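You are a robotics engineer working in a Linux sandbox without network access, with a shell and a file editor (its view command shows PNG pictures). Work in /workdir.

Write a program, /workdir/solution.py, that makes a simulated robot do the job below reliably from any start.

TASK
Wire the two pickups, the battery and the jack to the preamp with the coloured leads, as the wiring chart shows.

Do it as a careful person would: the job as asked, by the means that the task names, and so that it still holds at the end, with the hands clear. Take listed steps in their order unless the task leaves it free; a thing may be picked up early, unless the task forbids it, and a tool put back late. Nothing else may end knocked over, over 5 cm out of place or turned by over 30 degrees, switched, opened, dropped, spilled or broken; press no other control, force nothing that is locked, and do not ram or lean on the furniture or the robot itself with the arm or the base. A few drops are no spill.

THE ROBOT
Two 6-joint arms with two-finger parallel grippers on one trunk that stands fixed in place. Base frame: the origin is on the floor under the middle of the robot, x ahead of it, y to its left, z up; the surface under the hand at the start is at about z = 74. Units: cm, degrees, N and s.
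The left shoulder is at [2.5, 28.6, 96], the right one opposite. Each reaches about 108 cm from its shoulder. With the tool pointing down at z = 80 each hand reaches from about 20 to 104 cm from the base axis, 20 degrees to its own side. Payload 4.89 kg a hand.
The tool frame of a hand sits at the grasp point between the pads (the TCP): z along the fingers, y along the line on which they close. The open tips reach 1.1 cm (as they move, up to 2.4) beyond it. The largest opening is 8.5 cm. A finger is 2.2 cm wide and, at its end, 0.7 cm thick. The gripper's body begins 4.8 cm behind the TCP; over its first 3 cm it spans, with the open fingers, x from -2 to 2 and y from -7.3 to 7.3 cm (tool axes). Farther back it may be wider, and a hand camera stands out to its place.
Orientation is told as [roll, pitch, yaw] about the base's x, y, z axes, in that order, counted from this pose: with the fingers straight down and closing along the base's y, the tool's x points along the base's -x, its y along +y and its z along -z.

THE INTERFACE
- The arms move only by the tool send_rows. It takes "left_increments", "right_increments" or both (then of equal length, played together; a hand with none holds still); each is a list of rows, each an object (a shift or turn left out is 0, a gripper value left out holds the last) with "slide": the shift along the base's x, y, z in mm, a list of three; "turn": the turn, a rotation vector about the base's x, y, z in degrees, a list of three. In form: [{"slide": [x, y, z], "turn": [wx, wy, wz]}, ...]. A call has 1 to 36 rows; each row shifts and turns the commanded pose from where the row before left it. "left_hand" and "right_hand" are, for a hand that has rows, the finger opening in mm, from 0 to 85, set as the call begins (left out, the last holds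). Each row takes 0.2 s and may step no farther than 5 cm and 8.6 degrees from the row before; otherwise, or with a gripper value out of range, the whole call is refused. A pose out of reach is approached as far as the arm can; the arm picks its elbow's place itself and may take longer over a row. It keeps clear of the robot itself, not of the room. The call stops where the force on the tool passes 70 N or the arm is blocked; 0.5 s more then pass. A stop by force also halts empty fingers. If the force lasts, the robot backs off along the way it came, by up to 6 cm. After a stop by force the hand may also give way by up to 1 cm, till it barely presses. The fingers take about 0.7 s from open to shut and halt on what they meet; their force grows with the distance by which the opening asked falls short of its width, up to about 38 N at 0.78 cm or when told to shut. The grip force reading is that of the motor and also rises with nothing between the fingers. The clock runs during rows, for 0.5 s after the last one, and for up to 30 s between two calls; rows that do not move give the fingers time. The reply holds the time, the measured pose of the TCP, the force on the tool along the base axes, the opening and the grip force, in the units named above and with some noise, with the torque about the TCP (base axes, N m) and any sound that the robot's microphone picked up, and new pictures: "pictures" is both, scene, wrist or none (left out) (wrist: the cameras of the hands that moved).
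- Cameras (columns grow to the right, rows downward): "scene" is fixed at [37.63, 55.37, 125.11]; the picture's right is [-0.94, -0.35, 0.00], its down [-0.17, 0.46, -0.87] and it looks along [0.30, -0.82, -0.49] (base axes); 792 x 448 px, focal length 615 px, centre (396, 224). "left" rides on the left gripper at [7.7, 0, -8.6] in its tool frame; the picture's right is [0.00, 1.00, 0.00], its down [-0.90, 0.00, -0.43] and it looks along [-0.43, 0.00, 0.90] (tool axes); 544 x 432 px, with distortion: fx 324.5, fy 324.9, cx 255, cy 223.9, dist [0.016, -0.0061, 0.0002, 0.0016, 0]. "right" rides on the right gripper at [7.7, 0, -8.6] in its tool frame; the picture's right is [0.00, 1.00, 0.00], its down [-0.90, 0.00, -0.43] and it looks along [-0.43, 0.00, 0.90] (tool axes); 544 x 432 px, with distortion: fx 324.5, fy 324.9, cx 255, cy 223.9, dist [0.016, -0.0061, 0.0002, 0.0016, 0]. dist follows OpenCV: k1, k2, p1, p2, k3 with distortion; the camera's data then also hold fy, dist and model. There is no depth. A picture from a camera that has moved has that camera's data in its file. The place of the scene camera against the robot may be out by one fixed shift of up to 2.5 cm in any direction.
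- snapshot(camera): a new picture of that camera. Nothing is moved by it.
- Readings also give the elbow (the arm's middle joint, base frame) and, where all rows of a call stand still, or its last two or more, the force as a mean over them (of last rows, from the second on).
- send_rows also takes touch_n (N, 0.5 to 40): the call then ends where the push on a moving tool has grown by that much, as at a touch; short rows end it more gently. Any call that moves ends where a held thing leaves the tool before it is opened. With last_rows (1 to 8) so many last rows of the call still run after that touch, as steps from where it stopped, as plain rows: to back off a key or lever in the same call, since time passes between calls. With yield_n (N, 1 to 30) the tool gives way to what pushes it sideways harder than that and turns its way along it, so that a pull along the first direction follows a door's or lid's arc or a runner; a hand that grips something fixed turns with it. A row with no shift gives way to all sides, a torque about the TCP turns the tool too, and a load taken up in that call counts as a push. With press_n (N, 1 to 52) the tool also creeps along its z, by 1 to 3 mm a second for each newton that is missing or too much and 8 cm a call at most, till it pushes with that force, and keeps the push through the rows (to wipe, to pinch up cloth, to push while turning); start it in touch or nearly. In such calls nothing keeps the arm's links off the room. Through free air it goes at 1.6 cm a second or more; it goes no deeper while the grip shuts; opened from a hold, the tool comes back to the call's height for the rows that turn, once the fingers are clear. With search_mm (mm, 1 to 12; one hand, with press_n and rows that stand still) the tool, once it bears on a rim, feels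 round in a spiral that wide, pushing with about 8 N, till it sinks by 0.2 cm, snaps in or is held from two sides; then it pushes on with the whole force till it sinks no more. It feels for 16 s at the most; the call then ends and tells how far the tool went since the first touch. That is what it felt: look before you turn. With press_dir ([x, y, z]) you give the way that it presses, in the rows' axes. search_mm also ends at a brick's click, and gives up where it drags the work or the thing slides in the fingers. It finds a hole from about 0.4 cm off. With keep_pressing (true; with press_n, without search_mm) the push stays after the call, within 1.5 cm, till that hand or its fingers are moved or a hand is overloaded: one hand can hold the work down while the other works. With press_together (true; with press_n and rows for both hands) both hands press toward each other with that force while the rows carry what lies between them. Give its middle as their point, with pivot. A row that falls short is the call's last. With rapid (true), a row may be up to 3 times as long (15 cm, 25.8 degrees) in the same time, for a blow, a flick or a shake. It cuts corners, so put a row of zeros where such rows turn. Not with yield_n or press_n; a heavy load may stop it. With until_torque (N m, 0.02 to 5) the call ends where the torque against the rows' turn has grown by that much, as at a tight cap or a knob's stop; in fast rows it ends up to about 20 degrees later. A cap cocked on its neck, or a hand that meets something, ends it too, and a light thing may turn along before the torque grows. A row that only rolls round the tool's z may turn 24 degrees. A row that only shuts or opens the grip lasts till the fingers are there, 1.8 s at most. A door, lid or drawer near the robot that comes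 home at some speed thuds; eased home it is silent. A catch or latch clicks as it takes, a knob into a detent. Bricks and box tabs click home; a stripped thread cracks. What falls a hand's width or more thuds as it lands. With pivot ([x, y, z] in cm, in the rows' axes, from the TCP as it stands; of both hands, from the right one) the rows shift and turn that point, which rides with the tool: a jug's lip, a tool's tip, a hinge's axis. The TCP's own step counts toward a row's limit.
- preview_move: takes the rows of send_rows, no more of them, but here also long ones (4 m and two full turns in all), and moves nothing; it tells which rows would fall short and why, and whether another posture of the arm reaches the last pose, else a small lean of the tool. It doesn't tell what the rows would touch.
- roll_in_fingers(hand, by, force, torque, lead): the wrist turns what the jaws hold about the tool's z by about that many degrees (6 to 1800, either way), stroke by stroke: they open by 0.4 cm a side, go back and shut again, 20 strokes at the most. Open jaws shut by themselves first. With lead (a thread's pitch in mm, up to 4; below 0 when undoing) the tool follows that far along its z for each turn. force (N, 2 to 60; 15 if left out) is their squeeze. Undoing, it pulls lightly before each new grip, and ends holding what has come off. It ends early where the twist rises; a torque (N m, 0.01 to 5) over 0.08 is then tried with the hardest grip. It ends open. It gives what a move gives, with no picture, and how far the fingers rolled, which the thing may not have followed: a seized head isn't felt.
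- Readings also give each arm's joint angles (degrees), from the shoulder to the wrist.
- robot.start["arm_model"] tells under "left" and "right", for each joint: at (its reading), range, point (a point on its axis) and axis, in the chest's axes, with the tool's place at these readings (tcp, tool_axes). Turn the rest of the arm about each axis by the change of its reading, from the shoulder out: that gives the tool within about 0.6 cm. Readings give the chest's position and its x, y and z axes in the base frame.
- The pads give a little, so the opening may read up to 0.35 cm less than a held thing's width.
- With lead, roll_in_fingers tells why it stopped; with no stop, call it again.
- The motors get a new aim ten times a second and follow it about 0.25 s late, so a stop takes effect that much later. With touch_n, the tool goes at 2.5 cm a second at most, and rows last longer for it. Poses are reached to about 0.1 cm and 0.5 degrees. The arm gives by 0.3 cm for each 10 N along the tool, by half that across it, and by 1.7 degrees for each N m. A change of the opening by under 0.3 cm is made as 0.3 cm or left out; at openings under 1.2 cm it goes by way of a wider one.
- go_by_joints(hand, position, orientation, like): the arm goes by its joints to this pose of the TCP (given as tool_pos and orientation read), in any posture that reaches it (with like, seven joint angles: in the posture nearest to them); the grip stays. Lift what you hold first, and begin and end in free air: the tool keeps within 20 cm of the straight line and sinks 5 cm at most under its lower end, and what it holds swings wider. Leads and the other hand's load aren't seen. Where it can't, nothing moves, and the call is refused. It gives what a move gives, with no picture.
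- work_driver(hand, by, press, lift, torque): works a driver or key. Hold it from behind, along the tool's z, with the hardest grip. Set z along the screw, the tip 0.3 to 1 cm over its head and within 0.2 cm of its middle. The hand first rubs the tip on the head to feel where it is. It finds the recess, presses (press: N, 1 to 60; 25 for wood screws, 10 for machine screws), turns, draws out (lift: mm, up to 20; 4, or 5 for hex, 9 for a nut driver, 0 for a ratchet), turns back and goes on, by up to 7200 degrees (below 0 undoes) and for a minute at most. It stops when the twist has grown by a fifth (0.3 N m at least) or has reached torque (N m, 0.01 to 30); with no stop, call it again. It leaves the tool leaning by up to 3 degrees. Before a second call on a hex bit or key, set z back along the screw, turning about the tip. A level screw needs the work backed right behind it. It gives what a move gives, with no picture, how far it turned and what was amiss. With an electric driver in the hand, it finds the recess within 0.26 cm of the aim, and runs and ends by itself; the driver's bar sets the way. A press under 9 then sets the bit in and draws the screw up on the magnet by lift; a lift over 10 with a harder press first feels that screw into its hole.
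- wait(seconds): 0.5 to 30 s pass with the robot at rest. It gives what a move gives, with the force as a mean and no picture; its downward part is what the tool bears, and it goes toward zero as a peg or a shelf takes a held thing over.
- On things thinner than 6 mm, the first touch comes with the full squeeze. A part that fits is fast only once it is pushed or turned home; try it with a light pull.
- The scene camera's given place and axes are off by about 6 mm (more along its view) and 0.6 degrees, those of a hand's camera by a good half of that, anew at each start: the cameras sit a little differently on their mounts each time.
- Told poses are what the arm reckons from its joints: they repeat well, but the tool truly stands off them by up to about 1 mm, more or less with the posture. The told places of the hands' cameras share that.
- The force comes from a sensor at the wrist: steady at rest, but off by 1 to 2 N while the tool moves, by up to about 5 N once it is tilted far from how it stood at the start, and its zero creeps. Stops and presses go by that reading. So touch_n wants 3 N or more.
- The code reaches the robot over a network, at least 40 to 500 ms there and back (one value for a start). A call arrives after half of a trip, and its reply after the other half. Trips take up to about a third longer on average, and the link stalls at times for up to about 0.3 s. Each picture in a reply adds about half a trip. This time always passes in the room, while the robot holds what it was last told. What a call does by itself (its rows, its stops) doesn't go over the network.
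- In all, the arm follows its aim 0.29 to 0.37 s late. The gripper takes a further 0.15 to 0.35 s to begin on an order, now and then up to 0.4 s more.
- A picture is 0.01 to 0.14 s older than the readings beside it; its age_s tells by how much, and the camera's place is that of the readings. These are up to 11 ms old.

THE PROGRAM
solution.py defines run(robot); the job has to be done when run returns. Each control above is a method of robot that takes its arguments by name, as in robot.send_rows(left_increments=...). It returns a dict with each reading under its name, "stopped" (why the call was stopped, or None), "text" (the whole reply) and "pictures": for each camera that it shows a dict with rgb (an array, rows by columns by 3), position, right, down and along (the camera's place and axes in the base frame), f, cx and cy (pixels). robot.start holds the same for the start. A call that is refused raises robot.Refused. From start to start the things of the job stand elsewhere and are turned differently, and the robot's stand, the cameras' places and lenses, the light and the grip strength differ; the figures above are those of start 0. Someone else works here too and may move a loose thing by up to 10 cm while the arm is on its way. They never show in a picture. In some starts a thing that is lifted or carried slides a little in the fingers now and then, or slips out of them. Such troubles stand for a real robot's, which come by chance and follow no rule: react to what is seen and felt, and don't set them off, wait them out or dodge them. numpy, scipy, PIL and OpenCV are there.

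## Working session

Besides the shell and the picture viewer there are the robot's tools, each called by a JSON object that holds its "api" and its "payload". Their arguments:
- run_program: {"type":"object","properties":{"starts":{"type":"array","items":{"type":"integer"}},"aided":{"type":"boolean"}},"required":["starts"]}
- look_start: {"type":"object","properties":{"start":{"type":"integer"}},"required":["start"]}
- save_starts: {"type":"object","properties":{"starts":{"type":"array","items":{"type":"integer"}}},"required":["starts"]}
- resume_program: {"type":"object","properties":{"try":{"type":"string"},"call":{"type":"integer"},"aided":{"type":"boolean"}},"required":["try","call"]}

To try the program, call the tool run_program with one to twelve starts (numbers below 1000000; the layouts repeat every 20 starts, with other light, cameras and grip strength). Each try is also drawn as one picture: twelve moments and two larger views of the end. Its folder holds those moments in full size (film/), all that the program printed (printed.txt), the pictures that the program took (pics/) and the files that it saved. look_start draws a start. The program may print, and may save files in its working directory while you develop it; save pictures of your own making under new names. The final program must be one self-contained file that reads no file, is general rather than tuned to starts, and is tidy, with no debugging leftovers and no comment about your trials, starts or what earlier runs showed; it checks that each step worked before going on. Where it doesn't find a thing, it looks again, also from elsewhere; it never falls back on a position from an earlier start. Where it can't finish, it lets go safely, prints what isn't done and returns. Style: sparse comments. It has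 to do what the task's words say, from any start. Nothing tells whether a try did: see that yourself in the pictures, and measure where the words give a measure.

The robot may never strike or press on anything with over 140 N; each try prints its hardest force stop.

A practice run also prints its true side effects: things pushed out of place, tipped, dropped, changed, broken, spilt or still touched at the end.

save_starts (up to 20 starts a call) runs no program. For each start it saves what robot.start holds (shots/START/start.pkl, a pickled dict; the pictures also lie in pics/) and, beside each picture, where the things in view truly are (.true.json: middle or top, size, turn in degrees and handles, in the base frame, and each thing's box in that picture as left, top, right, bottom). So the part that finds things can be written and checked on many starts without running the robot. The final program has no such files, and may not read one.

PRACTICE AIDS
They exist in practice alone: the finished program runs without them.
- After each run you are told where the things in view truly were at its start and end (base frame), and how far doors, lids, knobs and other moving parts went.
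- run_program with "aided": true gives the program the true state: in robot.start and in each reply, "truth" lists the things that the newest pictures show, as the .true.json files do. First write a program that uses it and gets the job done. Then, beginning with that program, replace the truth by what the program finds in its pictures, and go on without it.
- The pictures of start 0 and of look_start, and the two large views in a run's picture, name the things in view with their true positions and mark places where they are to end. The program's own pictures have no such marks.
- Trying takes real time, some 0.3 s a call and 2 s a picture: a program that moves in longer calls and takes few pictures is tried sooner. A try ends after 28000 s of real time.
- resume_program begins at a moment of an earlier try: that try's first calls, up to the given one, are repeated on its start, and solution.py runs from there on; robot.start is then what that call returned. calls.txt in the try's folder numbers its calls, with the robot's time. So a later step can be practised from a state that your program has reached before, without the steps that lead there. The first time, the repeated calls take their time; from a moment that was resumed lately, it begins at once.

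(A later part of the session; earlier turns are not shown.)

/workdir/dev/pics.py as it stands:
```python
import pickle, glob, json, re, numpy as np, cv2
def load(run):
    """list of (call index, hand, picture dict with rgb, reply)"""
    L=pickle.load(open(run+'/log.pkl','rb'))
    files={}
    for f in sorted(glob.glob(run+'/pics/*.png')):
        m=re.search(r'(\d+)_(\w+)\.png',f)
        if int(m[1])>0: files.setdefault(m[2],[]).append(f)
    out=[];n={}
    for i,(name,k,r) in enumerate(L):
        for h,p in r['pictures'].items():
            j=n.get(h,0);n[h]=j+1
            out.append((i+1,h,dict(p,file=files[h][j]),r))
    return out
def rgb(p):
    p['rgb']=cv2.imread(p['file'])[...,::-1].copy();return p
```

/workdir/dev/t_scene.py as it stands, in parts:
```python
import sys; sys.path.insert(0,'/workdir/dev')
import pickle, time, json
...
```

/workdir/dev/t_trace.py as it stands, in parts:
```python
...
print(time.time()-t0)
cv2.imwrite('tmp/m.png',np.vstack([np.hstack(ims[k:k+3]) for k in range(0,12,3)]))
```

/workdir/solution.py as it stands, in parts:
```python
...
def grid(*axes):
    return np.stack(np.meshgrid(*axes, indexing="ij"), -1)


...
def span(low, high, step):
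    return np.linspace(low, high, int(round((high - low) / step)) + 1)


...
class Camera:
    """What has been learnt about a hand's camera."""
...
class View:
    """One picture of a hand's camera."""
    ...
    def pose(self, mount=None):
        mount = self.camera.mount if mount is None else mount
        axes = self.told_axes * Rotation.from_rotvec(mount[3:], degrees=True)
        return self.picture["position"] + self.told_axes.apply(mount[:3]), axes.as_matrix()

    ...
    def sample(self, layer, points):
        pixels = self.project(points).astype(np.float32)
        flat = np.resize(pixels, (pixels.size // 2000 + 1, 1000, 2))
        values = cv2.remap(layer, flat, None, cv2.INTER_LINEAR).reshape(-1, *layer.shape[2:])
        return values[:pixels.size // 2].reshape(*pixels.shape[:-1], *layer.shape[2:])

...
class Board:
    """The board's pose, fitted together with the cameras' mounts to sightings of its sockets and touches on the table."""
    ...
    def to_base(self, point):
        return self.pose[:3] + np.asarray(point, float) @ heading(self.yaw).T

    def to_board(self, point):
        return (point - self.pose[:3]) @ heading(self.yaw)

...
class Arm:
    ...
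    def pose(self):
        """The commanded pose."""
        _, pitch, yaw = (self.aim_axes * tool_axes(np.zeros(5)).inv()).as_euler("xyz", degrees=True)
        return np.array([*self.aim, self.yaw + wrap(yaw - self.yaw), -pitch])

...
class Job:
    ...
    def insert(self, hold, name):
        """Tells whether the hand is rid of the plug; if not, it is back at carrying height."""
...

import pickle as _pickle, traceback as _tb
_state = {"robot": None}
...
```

{"api": "run_program", "payload": {"starts": [4,0], "aided": true}}

```text
start 4: the program ran to its end; ended at 2290 s after 874 calls; force stops 0; side effects: none; picture: runs/011_start4/film.png
truly, at the start (base frame, cm): green lead middle [58.6, -9.3, 74.2]; green plug middle [69.8, -10.1, 74.5], turned -106.0 degrees; green plug middle [68.5, -14.7, 74.5], turned -106.0 degrees; red lead middle [60.8, 1.9, 74.2]; red plug middle [71.8, 3.9, 74.5], turned -92.0 degrees; red plug middle [71.6, -0.9, 74.5], turned -92.0 degrees; yellow lead middle [64.3, 19.7, 74.2]; yellow plug middle [75.2, 22.2, 74.5], turned -89.0 degrees; yellow plug middle [75.3, 17.4, 74.5], turned -89.0 degrees; blue lead middle [60.3, 10.8, 74.2]; blue plug middle [71.2, 13.4, 74.5], turned -89.0 degrees; blue plug middle [71.3, 8.6, 74.5], turned -89.0 degrees; knurled ring nut middle [67.4, 38.5, 75.8], turned 90.0 degrees; brass washer middle [67.4, 44.1, 75.7], turned 90.0 degrees; knurled ring nut middle [71.8, 38.5, 75.8], turned 90.0 degrees; brass washer middle [71.8, 44.1, 75.7], turned 90.0 degrees
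truly, at the end (base frame, cm): green lead middle [72.9, 2.7, 75.2]; green plug middle [71.3, 12.2, 74.8], turned 11.0 degrees; green plug middle [80.3, 10.1, 77.3], turned -90.0 degrees; red lead middle [50.5, 11.3, 74.1]; red plug middle [55.7, 26.0, 74.5], turned -17.0 degrees; red plug middle [59.6, -1.0, 74.5], turned -137.0 degrees; yellow lead middle [74.0, -7.2, 76.6]; yellow plug middle [80.4, 3.3, 77.3], turned -90.0 degrees; yellow plug middle [80.4, -17.2, 77.3], turned -90.0 degrees; blue lead middle [69.7, -4.7, 75.5]; blue plug middle [80.4, -0.1, 77.3], turned -90.0 degrees; blue plug middle [80.4, -8.5, 77.3], turned -90.0 degrees; brass base plate middle [63.3, -61.5, 76.6], turned -90.0 degrees; knurled ring nut middle [67.4, 38.5, 75.8], turned 90.0 degrees; alnico bar middle [70.8, -61.5, 75.8], turned -90.0 degrees
Not done: no plug is home in preamp 9 V, neck pickup, battery
874 calls 316 pictures 60 scenes

start 0: the program ran to its end; ended at 915 s after 284 calls; force stops 0; side effects: none; picture: runs/011_start0/film.png
truly, at the start (base frame, cm): green lead middle [58.4, -33.2, 74.2]; green plug middle [66.9, -25.9, 74.5], turned -62.0 degrees; green plug middle [69.2, -30.1, 74.5], turned -62.0 degrees; red lead middle [55.3, -16.5, 74.2]; red plug middle [66.3, -14.6, 74.5], turned -93.0 degrees; red plug middle [66.1, -19.4, 74.5], turned -93.0 degrees; yellow lead middle [48.1, 4.0, 74.2]; yellow plug middle [59.1, 5.9, 74.5], turned -93.0 degrees; yellow plug middle [58.8, 1.0, 74.5], turned -93.0 degrees; blue lead middle [60.7, 4.9, 74.2]; blue plug middle [71.7, 6.7, 74.5], turned -93.0 degrees; blue plug middle [71.5, 2.0, 74.5], turned -93.0 degrees; knurled ring nut middle [62.4, 23.5, 75.8], turned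 90.0 degrees; knurled ring nut middle [66.8, 23.5, 75.8], turned 90.0 degrees; knurled ring nut middle [71.2, 23.5, 75.8], turned 90.0 degrees; hex jack nut middle [75.6, 23.5, 75.8], turned 90.0 degrees
truly, at the end (base frame, cm): green lead middle [65.5, 0.4, 76.3]; green plug middle [75.4, 3.5, 77.3], turned 91.0 degrees; green plug middle [75.4, -4.9, 77.3], turned -90.0 degrees; red lead middle [69.1, 2.4, 77.2]; red plug middle [75.4, 12.5, 77.3], turned -90.0 degrees; red plug middle [75.4, -8.3, 77.3], turned -91.0 degrees; yellow lead middle [65.8, -21.9, 76.4]; yellow plug middle [75.4, -32.2, 77.3], turned 90.0 degrees; yellow plug middle [75.4, -11.7, 77.3], turned 90.0 degrees; blue lead middle [64.7, -18.8, 75.6]; brass base plate middle [58.3, -76.5, 76.6], turned -90.0 degrees
All four leads are connected.
284 calls 115 pictures 15 scenes
```

```bash
cd /workdir
grep -v calib runs/011_start4/notes.txt | head -150 | cut -c1-170
```

```text
[2 4s] board [81.62,4.75,74.0,0.0] 0.74
[16 42s] SCENE R(-10,-6,-4)(-10,-1,-4)b0.0 G(-12,-15,-16)(-13,-20,-18)b0.0 B(-10,3,0)(-10,8,0)b0.0 Y(-6,12,1)(-6,17,2)b0.0
[18 50s] closer red 0.50 [-10.14,-1.08,0.5,-1.03] 0.04 0.36
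[21 56s] lowered 0.04 [0.0,-0.3,1.1]
[22 57s] gripped 1.01 [0.02,-0.25,0.58]
[23 61s] aside red [-25.76,21.1,0.0,65.48]
[30 88s] SCENE R(-26,21,81)(-11,-5,-35)b0.0 G(-13,-20,-18)(-12,-15,-16)b0.0 B(-10,3,1)(-10,8,1)b0.0 Y(-6,17,2)(-6,12,0)b0.0
[32 94s] closer red 0.50 [-11.15,-4.62,0.5,-34.78] 0.07 0.36
[35 101s] lowered 0.03 [-0.6,0.0,0.4]
[36 102s] gripped 1.01 [0.03,0.04,0.44]
[37 106s] aside red [-22.02,-5.91,0.0,-49.35]
[44 127s] SCENE R(-26,21,74)(-22,-6,-50)b0.0 G(-13,-20,-18)(-12,-15,-16)b0.0 B(-10,3,1)(-10,8,1)b0.0 Y(-6,17,1)(-6,12,0)b0.0
[46 134s] closer green 0.50 [-12.11,-14.92,0.5,-17.28] 0.06 0.40
[49 140s] lowered -0.02 [-0.1,-0.1,1.4]
[50 142s] gripped 1.01 [-0.02,-0.39,0.67]
[51 146s] aside green [-22.09,-23.91,0.0,-59.37]
[58 167s] SCENE R(-22,-6,-51)(-26,21,74)b0.0 G(-14,-19,-25)(-22,-24,-76)b0.0 B(-10,3,0)(-10,8,0)b0.0 Y(-6,12,0)(-6,17,2)b0.0
[60 174s] closer green 0.50 [-14.8,-18.94,0.5,-23.53] 0.03 0.40
[63 180s] lowered 0.02 [-0.8,-0.5,1.2]
[64 182s] gripped 1.01 [-0.4,-0.34,0.94]
[65 186s] aside green [-26.7,-22.9,0.0,-91.56]
[72 209s] SCENE R(-26,21,72)(-22,-6,-50)b0.0 G(-27,-23,-94)(-24,-22,-56)b0.0 B(-10,3,0)(-10,8,1)b0.0 Y(-6,17,1)(-6,12,0)b0.0
[72 209s] connect blue bridge pickup
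[74 215s] closer blue 0.50 [-10.65,3.58,0.5,2.72] 0.14 0.00
[77 221s] lowered -0.01 [-0.5,-0.6,0.5]
[78 223s] gripped 1.01 [-0.51,-0.42,0.55]
[79 226s] in hand -0.15 -0.09 0.00
[80 237s] in hand -0.15 -0.03 0.00
[82 240s] entered bridge pickup [0.0,0.01,0.04] 0.73 [-3.3,-1.8,1.3]
[83 243s]    * heard: snap
[83 243s] pushed 22 1.57 [-2.3,-3.2,-0.4]
[88 254s] SCENE R(-26,21,74)(-22,-6,-48)b0.0 G(-27,-23,-94)(-24,-22,-56)b0.0 B(-9,8,60)b0.0 Y(-6,17,2)(-6,12,0)b0.0
[88 254s] connect blue preamp BRIDGE
[90 260s] closer blue 0.50 [-9.8,7.64,0.5,57.72] 0.12 0.00
[93 266s] lowered -0.01 [-0.1,-0.1,0.6]
[94 268s] gripped 0.94 [-0.32,-0.57,0.74]
[95 272s] in hand -0.15 -0.12 0.00
[96 280s] in hand -0.27 -0.21 0.00
[98 284s] entered preamp BRIDGE [0.0,0.02,0.0] 0.63 [-1.4,-0.7,-0.2]
[99 287s]    * heard: snap
[99 287s] pushed 22 1.63 [-3.4,-1.7,0.9]
[104 298s] SCENE R(-22,-6,-49)(-26,21,76)b0.0 G(-27,-23,-94)(-24,-22,-56)b0.0 Y(-6,17,1)(-6,12,0)b0.0
[104 298s] connect yellow preamp OUT
[106 304s] closer yellow 0.50 [-6.67,17.21,0.5,2.72] 0.11 0.28
[109 309s] lowered 0.01 [0.0,-1.0,0.8]
[110 311s] gripped 1.01 [0.21,-1.13,0.2]
[111 315s] in hand -0.12 -0.18 0.00
[112 325s] in hand -0.12 -0.15 0.00
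[114 329s] entered preamp OUT [0.0,0.02,0.01] 0.59 [0.6,-1.5,-0.6]
[115 331s] pushed 22 1.29 [3.3,-0.6,1.3]
[116 334s]    * heard: snap
[116 334s] pushed 32 1.87 [1.2,-0.6,1.6]
[121 345s] SCENE R(-26,21,72)(-22,-6,-49)b0.0 G(-27,-23,-94)(-24,-22,-56)b0.0 Y(-6,11,55)b0.0
[121 345s] connect yellow jack
[124 356s] closer yellow 0.50 [-6.17,10.93,0.5,56.47] 0.05 0.33
[127 362s] lowered 0.06 [-0.4,0.1,1.8]
[128 364s] gripped 1.01 [-0.82,-0.33,1.7]
[129 368s] in hand -0.12 -0.15 0.00
[130 384s] in hand -0.18 -0.18 0.00
[132 388s] entered jack [0.0,0.0,0.04] 0.59 [0.6,-0.1,1.4]
[133 390s] pushed 22 1.29 [2.6,-0.5,0.3]
[134 393s]    * heard: snap
[134 393s] pushed 32 1.78 [0.0,-0.9,2.0]
[139 404s] SCENE R(-26,21,75)(-22,-6,-48)b0.0 G(-27,-23,-94)(-24,-22,-56)b0.0
[139 404s] connect green preamp NECK
[142 416s] closer green 0.50 [-26.54,-22.31,0.5,-91.03] 0.04 0.41
[144 419s] closer green 4.75 [-26.43,-18.21,0.25,-84.03] 0.09 0.00
[147 425s] lowered 0.02 [-0.4,-0.6,0.6]
[148 427s] gripped 0.28 [-0.02,-0.59,0.41]
[149 430s] aside green [-15.67,1.06,0.0,23.3]
[156 454s] SCENE R(-26,21,72)(-22,-6,-48)b1.1 G(-16,0,15)(-23,-2,4)b0.9
[156 454s] connect green neck pickup
[159 463s] SCENE R(-22,-6,-48)(-26,21,72)b1.5 G(-16,0,12)(-23,-2,4)b1.0
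[159 463s] connect green neck pickup
[161 469s] closer green 0.50 [-15.99,0.38,0.5,15.22] 0.04 1.00
[163 472s] closer green 4.75 [-19.81,-0.7,0.25,20.97] 0.08 0.00
[166 478s] lowered 0.01 [-0.4,-0.9,0.6]
[167 479s] gripped 0.28 [-0.24,-0.7,0.49]
[168 483s] aside green [-19.37,5.08,0.0,33.83]
[178 509s] SCENE R(-22,-6,-48)(-26,21,74)b1.2 G(-20,6,51)(-21,3,28?)b0.1
[178 509s] connect green preamp NECK
[180 516s] closer green 0.50 [-20.41,5.36,0.5,48.97] 0.08 1.00
[182 519s] closer green 4.75 [-23.38,2.49,0.25,32.97] 0.02 0.00
[185 525s] lowered 0.02 [-0.5,-0.7,1.5]
[186 527s] gripped 0.28 [-0.41,-0.84,0.66]
[187 531s] aside green [-16.42,0.06,0.0,17.5]
[194 549s] SCENE R(-26,21,74)(-22,-6,-48)b0.9 G(-17,1,35)(-24,-2,0)b0.2
[194 549s] connect green preamp NECK
[196 554s] closer green 0.50 [-17.37,0.73,0.5,33.97] 0.04 1.00
[198 558s] closer green 4.75 [-21.02,-1.27,0.25,16.72] 0.13 0.00
[201 563s] lowered -0.01 [-0.1,-0.4,0.3]
[202 565s] gripped 0.28 [-0.22,-0.63,0.39]
[203 569s] aside green [-20.85,5.08,0.0,39.42]
[210 587s] SCENE R(-26,21,74)(-22,-6,-48)b0.9 G(-20,4,28)(-32,-5,-112)b0.0
[210 587s] connect green preamp NECK
[213 599s] SCENE R(-26,21,74)(-22,-6,-48)b0.0 G(-22,6,58)(-32,-6,-110)b0.0
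[213 599s] connect green preamp NECK
[215 604s] closer green 0.50 [-21.89,5.37,0.5,56.47] 0.10 1.00
[217 607s] closer green 4.75 [-24.55,2.11,0.25,37.97] 0.13 0.00
[220 613s] lowered -0.00 [-0.2,-0.7,1.0]
[221 615s] gripped 0.28 [0.04,-0.63,0.85]
[222 619s] aside green [-17.16,1.07,0.0,22.88]
[229 636s] SCENE R(-26,21,74)(-22,-6,-46)b0.8 G(-18,2,41)(-24,-2,5)b0.0
[229 636s] connect green preamp NECK
[231 642s] closer green 4.75 [-21.46,-0.63,0.25,21.72] 0.08 0.00
[234 648s] lowered 0.01 [-0.5,-0.5,0.5]
[235 649s] gripped 0.28 [-0.44,-0.58,0.23]
[236 652s] aside green [-21.59,6.08,0.0,45.14]
[243 671s] SCENE R(-22,-6,-46)(-26,21,74)b0.8 G(-21,5,34)(-34,-7,-160)b0.0
[243 671s] connect green preamp NECK
[246 686s] SCENE R(-22,-6,-48)(-26,21,74)b0.6 G(-21,5,35)(-32,-6,-110)b0.0
[246 686s] connect green preamp NECK
[248 691s] closer green 4.75 [-24.83,2.88,0.25,44.72] 0.09 0.00
[251 697s] lowered 0.01 [-0.3,-0.7,0.2]
[252 699s] gripped 0.28 [-0.32,-0.41,0.3]
[253 702s] aside green [-17.9,2.07,0.0,27.78]
[263 728s] SCENE R(-26,21,72)(-22,-6,-46)b0.8 G(-19,3,42)(-20,1,24?)b0.1
[263 728s] connect green neck pickup
[265 734s] closer green 0.50 [-19.12,2.32,0.5,42.72] 0.00 1.00
[267 737s] closer green 4.75 [-22.23,-0.17,0.25,26.22] 0.09 0.00
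[270 743s] lowered 0.00 [-0.2,-0.7,0.8]
[271 745s] gripped 0.28 [0.14,-0.74,0.54]
[272 748s] aside green [-21.59,6.08,0.0,40.02]
[279 766s] SCENE R(-26,21,74)(-22,-6,-49)b0.9 G(-21,5,29)(-32,-4,-106)b0.0
[279 766s] connect green preamp NECK
[282 778s] SCENE R(-26,21,74)(-22,-6,-48)b0.9 G(-21,5,31)(-32,-4,-105)b0.0
[282 778s] connect green preamp NECK
[284 786s] closer green 9.25 [-26.27,2.41,0.25,-139.78] 0.13 0.00
[287 792s] lowered -0.01 [-0.1,-0.8,1.0]
[288 793s] gripped 0.28 [-0.01,-1.12,0.22]
[289 796s] aside green [-8.93,19.03,0.0,35.65]
[299 826s] SCENE R(-26,21,74)(-22,-6,-48)b0.0 G(-20,10,-119)(-19,12,-142?)b0.1
[299 826s] connect green preamp NECK
[301 834s] closer green 0.50 [-19.72,10.06,0.5,-122.28] 0.03 1.00
[303 838s] closer green 4.75 [-17.14,13.23,0.25,-143.28] 0.08 0.00
[306 843s] lowered -0.01 [0.4,-0.6,0.7]
[307 845s] gripped 0.28 [0.34,-0.43,0.33]
[308 848s] aside green [-8.97,7.03,0.0,-98.48]
[318 877s] SCENE R(-26,21,74)(-22,-6,-48)b0.0 G(-8,7,-80)(-8,12,-80)b0.2
[318 877s] connect green preamp NECK
[320 885s] closer green 0.50 [-8.08,11.29,0.5,-99.78] 0.65 0.14
[323 891s] lowered 0.02 [0.5,-0.8,0.7]
[324 893s] gripped 0.28 [0.68,-0.75,0.91]
[331 912s] SCENE R(-26,21,74)(-22,-6,-48)b0.0 G(-8,7,-81)(-8,12,-84)b0.1
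[331 912s] connect green preamp NECK
[333 920s] closer green 0.50 [-7.82,11.17,0.5,-99.78] 0.62 0.42
[335 923s] closer green 7.75 [-8.04,20.12,0.25,-75.78] 0.02 0.00
[338 929s] lowered 0.01 [-0.9,-1.1,0.9]
[339 931s] gripped 0.28 [-0.48,-0.87,0.67]
[340 935s] aside green [-14.15,12.05,0.0,-110.0]
```

```bash
cd /workdir && grep -v calib runs/011_start0/notes.txt | cut -c1-170
```

```text
[2 7s] board [76.12,-9.75,74.0,-0.25] 0.81
[16 50s] SCENE R(-10,-4,-2)(-10,-9,-4)b0.0 G(-10,-16,29)(-7,-20,29)b0.0 B(-5,12,0)(-5,17,-1)b0.4 Y(-18,11,-4)(-17,16,-4)b0.0
[18 58s] closer yellow 0.50 [-17.85,15.84,0.5,-3.94] 0.09 1.00
[20 62s] closer yellow 7.75 [-25.13,16.41,0.25,-5.19] 0.02 0.00
[23 69s] lowered -0.01 [-0.2,0.0,1.8]
[24 72s] gripped 0.24 [-0.22,0.27,1.15]
[25 76s] aside yellow [-22.01,1.93,0.0,-44.32]
[32 99s] SCENE R(-10,-4,-2)(-10,-9,-4)b0.0 G(-10,-16,28)(-7,-20,28)b0.0 B(-5,12,-1)(-5,17,-1)b0.0 Y(-21,3,-28)(-18,10,-22)b0.0
[34 106s] closer yellow 0.50 [-18.62,9.8,0.5,-21.44] 0.08 0.19
[37 114s] lowered -0.01 [0.2,0.4,1.7]
[38 116s] gripped 1.00 [0.15,0.36,1.25]
[39 120s] aside yellow [-23.57,8.92,0.0,-29.09]
[46 141s] SCENE R(-10,-9,-4)(-10,-4,-2)b0.0 G(-10,-16,29)(-7,-20,29)b0.0 B(-5,17,0)(-5,12,-1)b0.0 Y(-21,4,-10)(-24,9,-29)b0.0
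[48 149s] closer blue 0.50 [-5.54,11.99,0.5,-5.19] 0.04 0.00
[51 156s] lowered -0.01 [0.1,0.4,1.5]
[52 158s] gripped 1.00 [-0.2,0.36,1.3]
[53 163s] aside blue [-22.1,29.93,0.0,85.53]
[60 192s] SCENE R(-10,-4,-2)(-11,-9,-4)b0.0 G(-10,-16,29)(-7,-20,28)b0.0 B(-22,30,98)(-8,17,-6)b0.0 Y(-22,4,-10)(-24,9,-29)b0.0
[62 200s] closer blue 0.50 [-8.43,16.68,0.5,-6.44] 0.04 0.00
[65 208s] lowered -0.03 [-0.6,0.6,1.6]
[66 210s] gripped 1.00 [-0.66,0.57,1.16]
[67 214s] aside blue [-26.72,30.91,0.0,94.44]
[74 243s] SCENE R(-10,-9,-2)(-10,-4,-2)b0.0 G(-10,-16,29)(-7,-20,28)b0.0 B(-27,31,99)(-24,30,60)b0.0 Y(-21,4,-9)(-24,9,-29)b0.0
[74 243s] connect green preamp NECK
[77 256s] closer green 0.50 [-7.66,-20.39,0.5,27.31] 0.03 0.35
[80 263s] lowered 0.03 [0.2,-0.4,1.2]
[81 265s] gripped 1.00 [0.11,-0.6,1.16]
[82 269s] in hand 0.03 0.03 0.00
[83 282s] in hand 0.00 0.06 0.00
[85 287s] entered preamp NECK [0.0,-0.0,0.02] 0.76 [-1.2,-0.5,1.4]
[86 290s]    * heard: snap
[86 290s] pushed 22 1.40 [-2.1,-0.9,1.2]
[91 302s] SCENE R(-10,-4,-2)(-10,-9,-2)b0.6 G(-7,-13,-29)b0.0 B(-27,31,99)(-24,30,60)b0.0 Y(-21,4,-9)(-24,9,-29)b0.0
[91 302s] connect green neck pickup
[93 310s] closer green 0.50 [-6.89,-13.02,0.5,-28.94] 0.04 0.36
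[96 316s] lowered 0.02 [0.1,-0.9,1.3]
[97 319s] gripped 1.00 [0.03,-0.76,0.97]
[98 323s] in hand -0.06 -0.06 0.00
[99 337s] in hand -0.06 -0.06 0.00
[101 341s] entered neck pickup [-0.0,0.01,0.03] 0.69 [-3.7,-1.7,1.8]
[102 344s]    * heard: snap
[102 344s] pushed 22 1.51 [-2.3,-1.5,1.0]
[107 357s] SCENE R(-10,-9,-4)(-10,-4,-2)b0.0 B(-27,31,99)(-24,30,60)b0.0 Y(-21,4,-9)(-24,9,-29)b0.0
[107 357s] connect red preamp 9 V
[109 364s] closer red 0.50 [-10.85,-9.3,0.5,-3.94] 0.04 0.35
[112 371s] lowered 0.02 [0.2,-0.3,1.5]
[113 373s] gripped 1.00 [-0.13,-0.47,1.31]
[114 377s] in hand -0.09 -0.09 0.00
[115 386s] in hand -0.09 -0.06 0.00
[117 390s] entered preamp 9 V [-0.0,0.01,0.01] 0.74 [-3.6,-0.8,3.3]
[118 393s]    * heard: snap
[118 393s] pushed 22 1.54 [-1.3,-0.1,0.2]
[123 406s] SCENE R(-7,-5,-61)b0.0 B(-27,31,99)(-24,30,61)b0.0 Y(-21,4,-9)(-24,9,-30)b0.0
[123 406s] connect red battery
[125 412s] closer red 0.50 [-6.94,-4.05,0.5,-61.44] 0.04 0.35
[128 419s] lowered 0.01 [0.0,-0.5,1.3]
[129 421s] gripped 1.00 [-0.19,-0.52,1.12]
[130 425s] in hand -0.06 -0.09 0.00
[131 439s] in hand 0.06 0.18 0.00
[133 443s] entered battery [-0.0,0.01,0.06] 0.22 [-0.7,-0.9,0.0]
[134 447s]    * heard: snap stopped in row 10 (right hand): it sank and bears again,or is held from two sides; the commanded pose is now the measured one
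[134 447s] searched 1.56
[139 460s] SCENE B(-27,31,100)(-24,30,60)b0.0 Y(-21,4,-9)(-24,9,-29)b0.0
[139 460s] connect blue preamp BRIDGE
[141 467s] closer blue 0.50 [-26.44,30.51,0.5,99.81] 0.04 0.00
[144 474s] lowered 0.01 [-0.1,-0.9,1.4]
[145 476s] gripped 0.95 [-0.05,-0.82,1.04]
[146 481s] in hand 0.00 -0.06 0.00
[147 501s] in hand 0.00 0.00 0.00
[149 505s] entered preamp BRIDGE [-0.0,0.01,-0.01] 0.18 [-0.6,-0.9,1.0]
[150 508s]    * stopped in row 10 (right hand): it sank and bears again,or is held from two sides; the commanded pose is now the measured one
[150 508s] searched 0.91
[153 513s] aside blue [-14.21,4.95,0.0,-29.44]
[154 514s] carry ended False 1.00 [-3.6,-1.9,-1.2]
[161 531s] socket preamp BRIDGE True 0.90
[164 538s] regripped 0.71
[165 541s]    * heard: snap
[165 541s] pushed 22 -0.92 [-1.5,-1.5,0.2]
[171 557s] socket preamp BRIDGE True 0.06
[173 563s] SCENE B(-18,10,112)b0.0 Y(-22,5,6)(-23,9,-5)b0.0
[173 563s] connect blue bridge pickup
[175 571s] closer blue 0.50 [-18.2,9.97,0.5,111.06] 0.00 1.00
[177 574s] closer blue 4.75 [-16.5,5.94,0.25,113.56] 0.04 0.00
[180 582s] lowered 0.02 [-0.2,-0.8,1.2]
[181 584s] gripped 0.27 [-0.21,-0.72,0.68]
[182 588s] aside blue [-8.93,-21.03,0.0,-64.58]
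[189 616s] SCENE B(-9,-21,-65)b0.0 Y(-22,5,5)(-23,9,-4)b0.0
[189 616s] connect blue bridge pickup
[191 623s] closer blue 0.50 [-9.24,-20.7,0.5,-62.69] 0.07 0.00
[194 630s] lowered 0.01 [0.1,-0.3,1.4]
[195 632s] gripped 1.00 [-0.11,-0.54,0.9]
[196 636s] in hand -0.12 -0.06 0.00
[197 643s] in hand -0.06 0.00 0.00
[199 646s] entered bridge pickup [0.0,-0.01,-0.01] 0.18 [0.4,-1.6,1.8]
[200 651s]    * heard: snap stopped in row 10 (right hand): it sank and bears again,or is held from two sides; the commanded pose is now the measured one
[200 651s] searched 1.49
[205 664s] SCENE Y(-22,5,8)(-23,9,-6)b0.0
[205 664s] connect yellow preamp OUT
[207 669s] closer yellow 0.50 [-22.33,4.8,0.5,8.56] 0.10 0.31
[210 676s] lowered 0.03 [0.3,-0.1,1.4]
[211 678s] gripped 1.00 [0.15,-0.53,1.34]
[212 682s] in hand -0.03 -0.06 0.00
[213 693s] in hand -0.09 -0.09 0.00
[215 697s] entered preamp OUT [-0.0,0.02,-0.0] 0.53 [0.3,-0.8,0.1]
[216 701s]    * stopped in row 10 (right hand): it sank and bears again,or is held from two sides; the commanded pose is now the measured one
[216 701s] searched 1.29
[219 707s] aside yellow [-22.35,-1.07,0.0,-7.14]
[226 734s] SCENE Y(-21,11,29)(-22,-1,-4)b0.0
[226 734s] connect yellow jack
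[228 739s] closer yellow 0.50 [-22.8,-1.1,0.5,-2.69] 0.08 0.25
[231 746s] lowered 0.00 [-0.2,-0.6,1.4]
[232 748s] gripped 0.95 [-0.1,-0.55,1.14]
[233 752s] in hand -0.15 -0.12 0.00
[234 767s] in hand -0.18 -0.15 0.00
[236 771s] entered jack [0.0,-0.01,-0.04] 0.56 [0.3,-0.3,-0.1]
[237 774s] pushed 22 1.14 [-0.9,-0.1,0.9]
[238 777s]    * heard: snap
[238 777s] pushed 32 1.59 [-2.6,-0.2,0.7]
[243 790s] SCENE Y(-19,4,96)b0.0
[243 790s] connect yellow preamp OUT
[245 796s] closer yellow 0.50 [-19.2,4.01,0.5,96.06] 0.08 0.27
[248 803s] lowered 0.03 [0.2,-0.7,1.4]
[249 806s] gripped 0.95 [0.39,-0.84,1.15]
[250 810s] in hand -0.06 -0.06 0.00
[251 819s] in hand -0.03 0.21 0.00
[252 822s] aside yellow [-14.2,1.95,0.0,72.36]
[259 846s] SCENE Y(-14,2,76)b0.0
[259 846s] connect yellow preamp OUT
[261 852s] closer yellow 0.50 [-14.17,1.42,0.5,76.06] 0.08 0.35
[264 859s] lowered -0.00 [0.1,-0.3,1.2]
[265 860s] gripped 0.95 [0.11,-0.56,1.19]
[266 865s] in hand 0.00 -0.06 0.00
[267 872s] in hand 0.00 0.06 0.00
[269 876s] entered preamp OUT [-0.0,0.01,0.02] 0.62 [2.4,-0.6,-0.3]
[270 880s]    * heard: snap
[270 880s] pushed 22 1.45 [-2.4,-2.4,0.2]
[276 896s] socket jack True 0.06
[277 898s] socket bridge pickup True 0.09
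[278 901s] socket preamp BRIDGE True 0.06
[279 902s] socket preamp OUT True -0.00
[280 904s] socket preamp 9 V True 0.03
[281 906s] socket preamp NECK True -0.00
[282 908s] socket neck pickup True -0.00
[283 910s] socket battery True -0.06
```

```bash
cd /workdir && python3 - <<'E'
import pickle, numpy as np
for run,face,cy in (('011_start0',76.52,-10),('011_start4',81.52,5)):
  L=pickle.load(open(f'runs/{run}/log.pkl','rb'))
  S=[-22.2,-13.5,-5.1,-1.7,1.7,5.1,13.5,22.5]
  for i,(n,k,r) in enumerate(L[:290]):
    if k.get('touch_n')==7 and r['pictures']:
        h=list(r['pictures'])[0];p=np.array(r[h+'_tool_pos'])
        t=min([t for t in r['truth'] if 'plug' in t['name']],key=lambda t:np.linalg.norm(np.array(t['centre'])-p-[0,0,-2]))
        c=np.array(t['centre']);y=min(S,key=lambda y:abs(y+cy-c[1]))
        print(i+1,h,t['name'],'tcp',(p-[face,y+cy,77.27]).round(2),'plug',(c-[face,y+cy,77.27]).round(2),t['tilt'],t['yaw'])
        for n2,k2,r2 in L[i+1:i+6]:
            if h+'_hand' in k2: break
            print('       ',{a:b for a,b in k2.items() if a in('touch_n','press_n')},(np.array(r2[h+'_tool_pos'])-[face,y+cy,77.27]).round(2),r2[h+'_ft_force'],r2[h+'_gripper_width'],(r2['stopped'] or '')[14:110])
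E
```

```text
83 right green plug tcp [-4.18  0.01  1.92] plug [-3.62  0.    0.03] 90 -90.0
        {} [-3.53 -0.05  1.93] [-0.4, -0.8, 0.2] 1.0 
        {'touch_n': 6} [-2.26  0.01  1.96] [-1.2, -0.5, 1.4] 1.0  7 (right hand): the force on the tool changed by as much as was asked; the commanded pose now l
        {'touch_n': 22} [-1.62  0.03  1.92] [-2.1, -0.9, 1.2] 1.0  11 (right hand): the force on the tool changed by as much as was asked; the commanded pose now 
        {} [-1.64  0.01  1.91] [-2.4, 1.4, 0.1] 1.0 
99 right green plug tcp [-4.23 -0.02  1.88] plug [-3.82  0.   -0.07] 90 90.0
        {} [-3.55  0.01  1.92] [0.1, -0.6, 0.3] 1.0 
        {'touch_n': 6} [-2.36  0.03  1.96] [-3.7, -1.7, 1.8] 1.0 
        {'touch_n': 22} [-1.54  0.04  1.92] [-2.3, -1.5, 1.0] 1.0  11 (right hand): the force on the tool changed by as much as was asked; the commanded pose now 
        {} [-1.56  0.03  1.9 ] [-0.4, -0.8, 0.4] 1.0 
115 right red plug tcp [-4.24  0.02  1.87] plug [-3.82  0.   -0.07] 90 -89.0
        {} [-3.53  0.    1.91] [-0.6, -0.3, 0.3] 1.0 
        {'touch_n': 6} [-2.27  0.    1.95] [-3.6, -0.8, 3.3] 1.0 
        {'touch_n': 22} [-1.47  0.03  1.95] [-1.3, -0.1, 0.2] 1.0  11 (right hand): the force on the tool changed by as much as was asked; the commanded pose now 
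        {} [-1.49  0.02  1.93] [-1.0, -0.6, -0.1] 1.0 
131 right red plug tcp [-4.24  0.05  1.92] plug [-3.72  0.    0.13] 91 -90.0
        {} [-3.54  0.02  1.96] [-0.1, -0.8, 0.6] 0.95 
        {'touch_n': 6} [-2.86  0.05  1.85] [-0.7, -0.9, 0.0] 0.95  7 (right hand): the force on the tool changed by as much as was asked; the commanded pose now l
        {'press_n': 28} [-1.52  0.05  1.92] [-2.2, -0.7, -0.9] 0.95  10 (right hand): it sank and bears again, or is held from two sides; the commanded pose is now 
        {} [-1.52  0.03  1.93] [-0.3, -0.8, 0.5] 0.95 
147 right blue plug tcp [-4.22  0.06  1.91] plug [-3.82  0.1   0.03] 86 -88.0
        {} [-3.55  0.07  1.94] [-0.4, -0.7, 0.2] 0.95 
        {'touch_n': 6} [-2.81  0.05  1.99] [-0.6, -0.9, 1.0] 0.95  7 (right hand): the force on the tool changed by as much as was asked; the commanded pose now l
        {'press_n': 28} [-2.08  0.05  2.04] [-2.4, -0.3, -0.7] 0.95  10 (right hand): it sank and bears again, or is held from two sides; the commanded pose is now 
        {} [-2.08  0.02  2.04] [-0.8, -0.9, -0.4] 0.95 
        {'touch_n': 12} [-2.32  0.02  2.07] [-5.6, -0.6, 1.6] 0.95  1 (right hand): the force on the tool changed by as much as was asked; the commanded pose now l
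197 right blue plug tcp [-4.19  0.01  1.92] plug [-3.72  0.    0.03] 90 -90.0
        {} [-3.52  0.02  1.83] [-0.6, -0.5, 0.7] 1.0 
        {'touch_n': 6} [-2.78  0.04  1.96] [0.4, -1.6, 1.8] 1.0  7 (right hand): the force on the tool changed by as much as was asked; the commanded pose now l
        {'press_n': 28} [-1.47  0.02  2.01] [-2.0, -0.7, 0.0] 1.0  10 (right hand): it sank and bears again, or is held from two sides; the commanded pose is now 
        {} [-1.47  0.02  2.01] [-0.3, -0.4, 0.1] 1.0 
213 right yellow plug tcp [-4.14  0.03  1.91] plug [-3.82  0.    0.03] 91 90.0
        {} [-3.49  0.1   1.91] [-0.3, -0.6, -0.2] 1.0 
        {'touch_n': 6} [-2.47  0.02  1.9 ] [0.3, -0.8, 0.1] 1.0  7 (right hand): the force on the tool changed by as much as was asked; the commanded pose now l
        {'press_n': 28} [-1.71  0.05  2.04] [-1.3, -0.9, 0.1] 0.95  10 (right hand): it sank and bears again, or is held from two sides; the commanded pose is now 
        {} [-1.71  0.03  2.03] [-0.7, -0.6, -0.3] 0.95 
        {'touch_n': 12} [-4.14  0.    1.9 ] [0.7, -0.9, 0.3] 0.95 
234 right yellow plug tcp [-4.19 -0.03  1.87] plug [-3.92  0.    0.03] 92 90.0
        {} [-3.48 -0.05  1.88] [-0.2, -0.3, 0.2] 0.95 
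        {'touch_n': 6} [-2.37 -0.01  1.83] [0.3, -0.3, -0.1] 0.95  7 (right hand): the force on the tool changed by as much as was asked; the commanded pose now l
        {'touch_n': 22} [-1.79  0.    1.84] [-0.9, -0.1, 0.9] 0.95  10 (right hand): the force on the tool changed by as much as was asked; the commanded pose now 
        {'touch_n': 32} [-1.34  0.    1.79] [-2.6, -0.2, 0.7] 0.95  11 (right hand): the force on the tool changed by as much as was asked; the commanded pose now 
        {} [-1.37 -0.02  1.79] [0.0, 2.2, -1.9] 0.95 
251 right yellow plug tcp [-4.26 -0.03  1.9 ] plug [-3.82  0.    0.13] 96 89.0
        {'touch_n': 7} [-4.23 -0.01  6.17] [0.4, -0.4, 0.0] 0.95 
        {'touch_n': 7} [-14.3    3.2    6.19] [0.9, -0.7, 0.3] 1.0 
        {'touch_n': 4} [-14.31   3.23  -0.2 ] [0.5, -0.6, 0.4] 0.95 
        {'touch_n': 4} [-14.31   3.23  -0.83] [0.4, -0.3, 1.1] 0.95  7 (right hand): the force on the tool changed by as much as was asked; the commanded pose now l
267 right yellow plug tcp [-4.15  0.05  1.9 ] plug [-3.72  0.    0.03] 90 90.0
        {} [-3.46  0.06  1.93] [-0.3, -0.9, 0.2] 0.95 
        {'touch_n': 6} [-2.38  0.03  1.94] [2.4, -0.6, -0.3] 0.95  7 (right hand): the force on the tool changed by as much as was asked; the commanded pose now l
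        {'touch_n': 22} [-1.55  0.04  1.96] [-2.4, -2.4, 0.2] 0.95  12 (right hand): the force on the tool changed by as much as was asked; the commanded pose now 
        {} [-1.56  0.03  1.95] [-2.5, -2.5, 0.3] 0.95 
80 left blue plug tcp [-4.34  0.05  1.86] plug [-3.82  0.   -0.07] 90 -90.0
        {} [-3.64  0.08  1.95] [-0.1, -0.1, 0.3] 1.01 
        {'touch_n': 6} [-2.41  0.01  1.94] [-3.3, -1.8, 1.3] 1.01 
        {'touch_n': 22} [-1.57  0.    1.92] [-2.3, -3.2, -0.4] 1.01  11 (left hand): the force on the tool changed by as much as was asked; the commanded pose now l
        {} [-1.58  0.03  1.91] [-3.6, -2.9, 1.0] 1.01 
96 left blue plug tcp [-4.25  0.12  1.95] plug [-3.82  0.1   0.03] 90 -90.0
        {} [-3.62  0.11  1.91] [-0.2, 0.1, -0.2] 0.94 
        {'touch_n': 6} [-2.48  0.04  1.88] [-1.4, -0.7, -0.2] 0.94  7 (left hand): the force on the tool changed by as much as was asked; the commanded pose now li
        {'touch_n': 22} [-1.48  0.02  1.91] [-3.4, -1.7, 0.9] 0.94  12 (left hand): the force on the tool changed by as much as was asked; the commanded pose now l
        {} [-1.5   0.02  1.89] [-2.9, -2.3, -0.4] 0.94 
112 left yellow plug tcp [-4.31  0.07  1.88] plug [-3.82  0.1  -0.07] 90 -90.0
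        {} [-3.66  0.1   1.87] [0.1, -0.8, -0.1] 1.01 
        {'touch_n': 6} [-2.5   0.01  1.94] [0.6, -1.5, -0.6] 1.01  7 (left hand): the force on the tool changed by as much as was asked; the commanded pose now li
        {'touch_n': 22} [-1.8   0.03  1.94] [3.3, -0.6, 1.3] 1.01  10 (left hand): the force on the tool changed by as much as was asked; the commanded pose now l
        {'touch_n': 32} [-1.22  0.    1.86] [1.2, -0.6, 1.6] 1.01  12 (left hand): the force on the tool changed by as much as was asked; the commanded pose now l
        {} [-1.22  0.01  1.87] [1.6, 0.9, 0.6] 1.01 
130 right yellow plug tcp [-4.34  0.08  1.92] plug [-3.92  0.1  -0.07] 90 -90.0
        {} [-3.66  0.02  1.9 ] [-0.5, 0.2, 1.2] 1.01 
        {'touch_n': 6} [-2.58  0.03  2.  ] [0.6, -0.1, 1.4] 1.01  7 (right hand): the force on the tool changed by as much as was asked; the commanded pose now l
        {'touch_n': 22} [-1.88  0.06  1.96] [2.6, -0.5, 0.3] 1.01  10 (right hand): the force on the tool changed by as much as was asked; the commanded pose now 
        {'touch_n': 32} [-1.39  0.03  1.96] [0.0, -0.9, 2.0] 0.94  11 (right hand): the force on the tool changed by as much as was asked; the commanded pose now 
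        {} [-1.39  0.03  1.96] [-0.4, 0.0, 1.7] 0.94 
```

```bash
cd /workdir && cat > dev/scenes.py <<'E'
"""dev/scenes.py RUN [first last]: rectified overviews with the found ends"""
import sys; sys.path.insert(0,'/workdir/dev')
from pics import *
exec(open('solution.py').read().split('import pickle as _pickle')[0])
run=sys.argv[1];S=pickle.load(open(run+'/scenes.pkl','rb'));P=load(run)
a,b=(int(sys.argv[2]),int(sys.argv[3])) if len(sys.argv)>2 else (0,20)
ims=[]
for k,s in list(enumerate(S))[a:b]:
    B=Board(s['board']);vs=[]
    for i,h,p,r in [q for q in P if q[0]<=s['call'] and q[3].get(q[1]+'_tool_pos',[0,0,0])[2]>103][-2:]:
        c=Camera();c.mount,c.bench=s['cams'][h];vs.append(View(rgb(p),c))
    vs.sort(key=lambda v:-v.pose()[0][1]);sc=6
    G=B.to_base(grid(span(-37,4,1/sc)[::-1],span(-34,42,1/sc)[::-1],[.25])[:,:,0])
    L,R=[v.sample(v.rgb,G) for v in vs];m=(vs[0].sample(vs[0].clear,G)>.99)&((G[...,1]>B.pose[1])|(vs[1].sample(vs[1].clear,G)<.99))
    im=np.where(m[...,None],L,R).clip(0,255).astype(np.uint8)[...,::-1].copy()
    for c,es in s['ends'].items():
        for plug,cord,seen in es:
            q=B.to_board(plug[:3]);cv2.circle(im,(int((42-q[1])*sc),int((4-q[0])*sc)),13,(255,255,255) if seen else (255,0,255),1)
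    cv2.putText(im,f"{k}: call {s['call']}",(4,im.shape[0]-5),0,.5,(255,0,255));ims.append(im)
while len(ims)%4: ims.append(ims[0]*0)
cv2.imwrite('tmp/m.png',np.vstack([np.hstack(ims[k:k+4]) for k in range(0,len(ims),4)]))
E
python3 dev/scenes.py runs/011_start4 0 16
```

```text
(no output)
```

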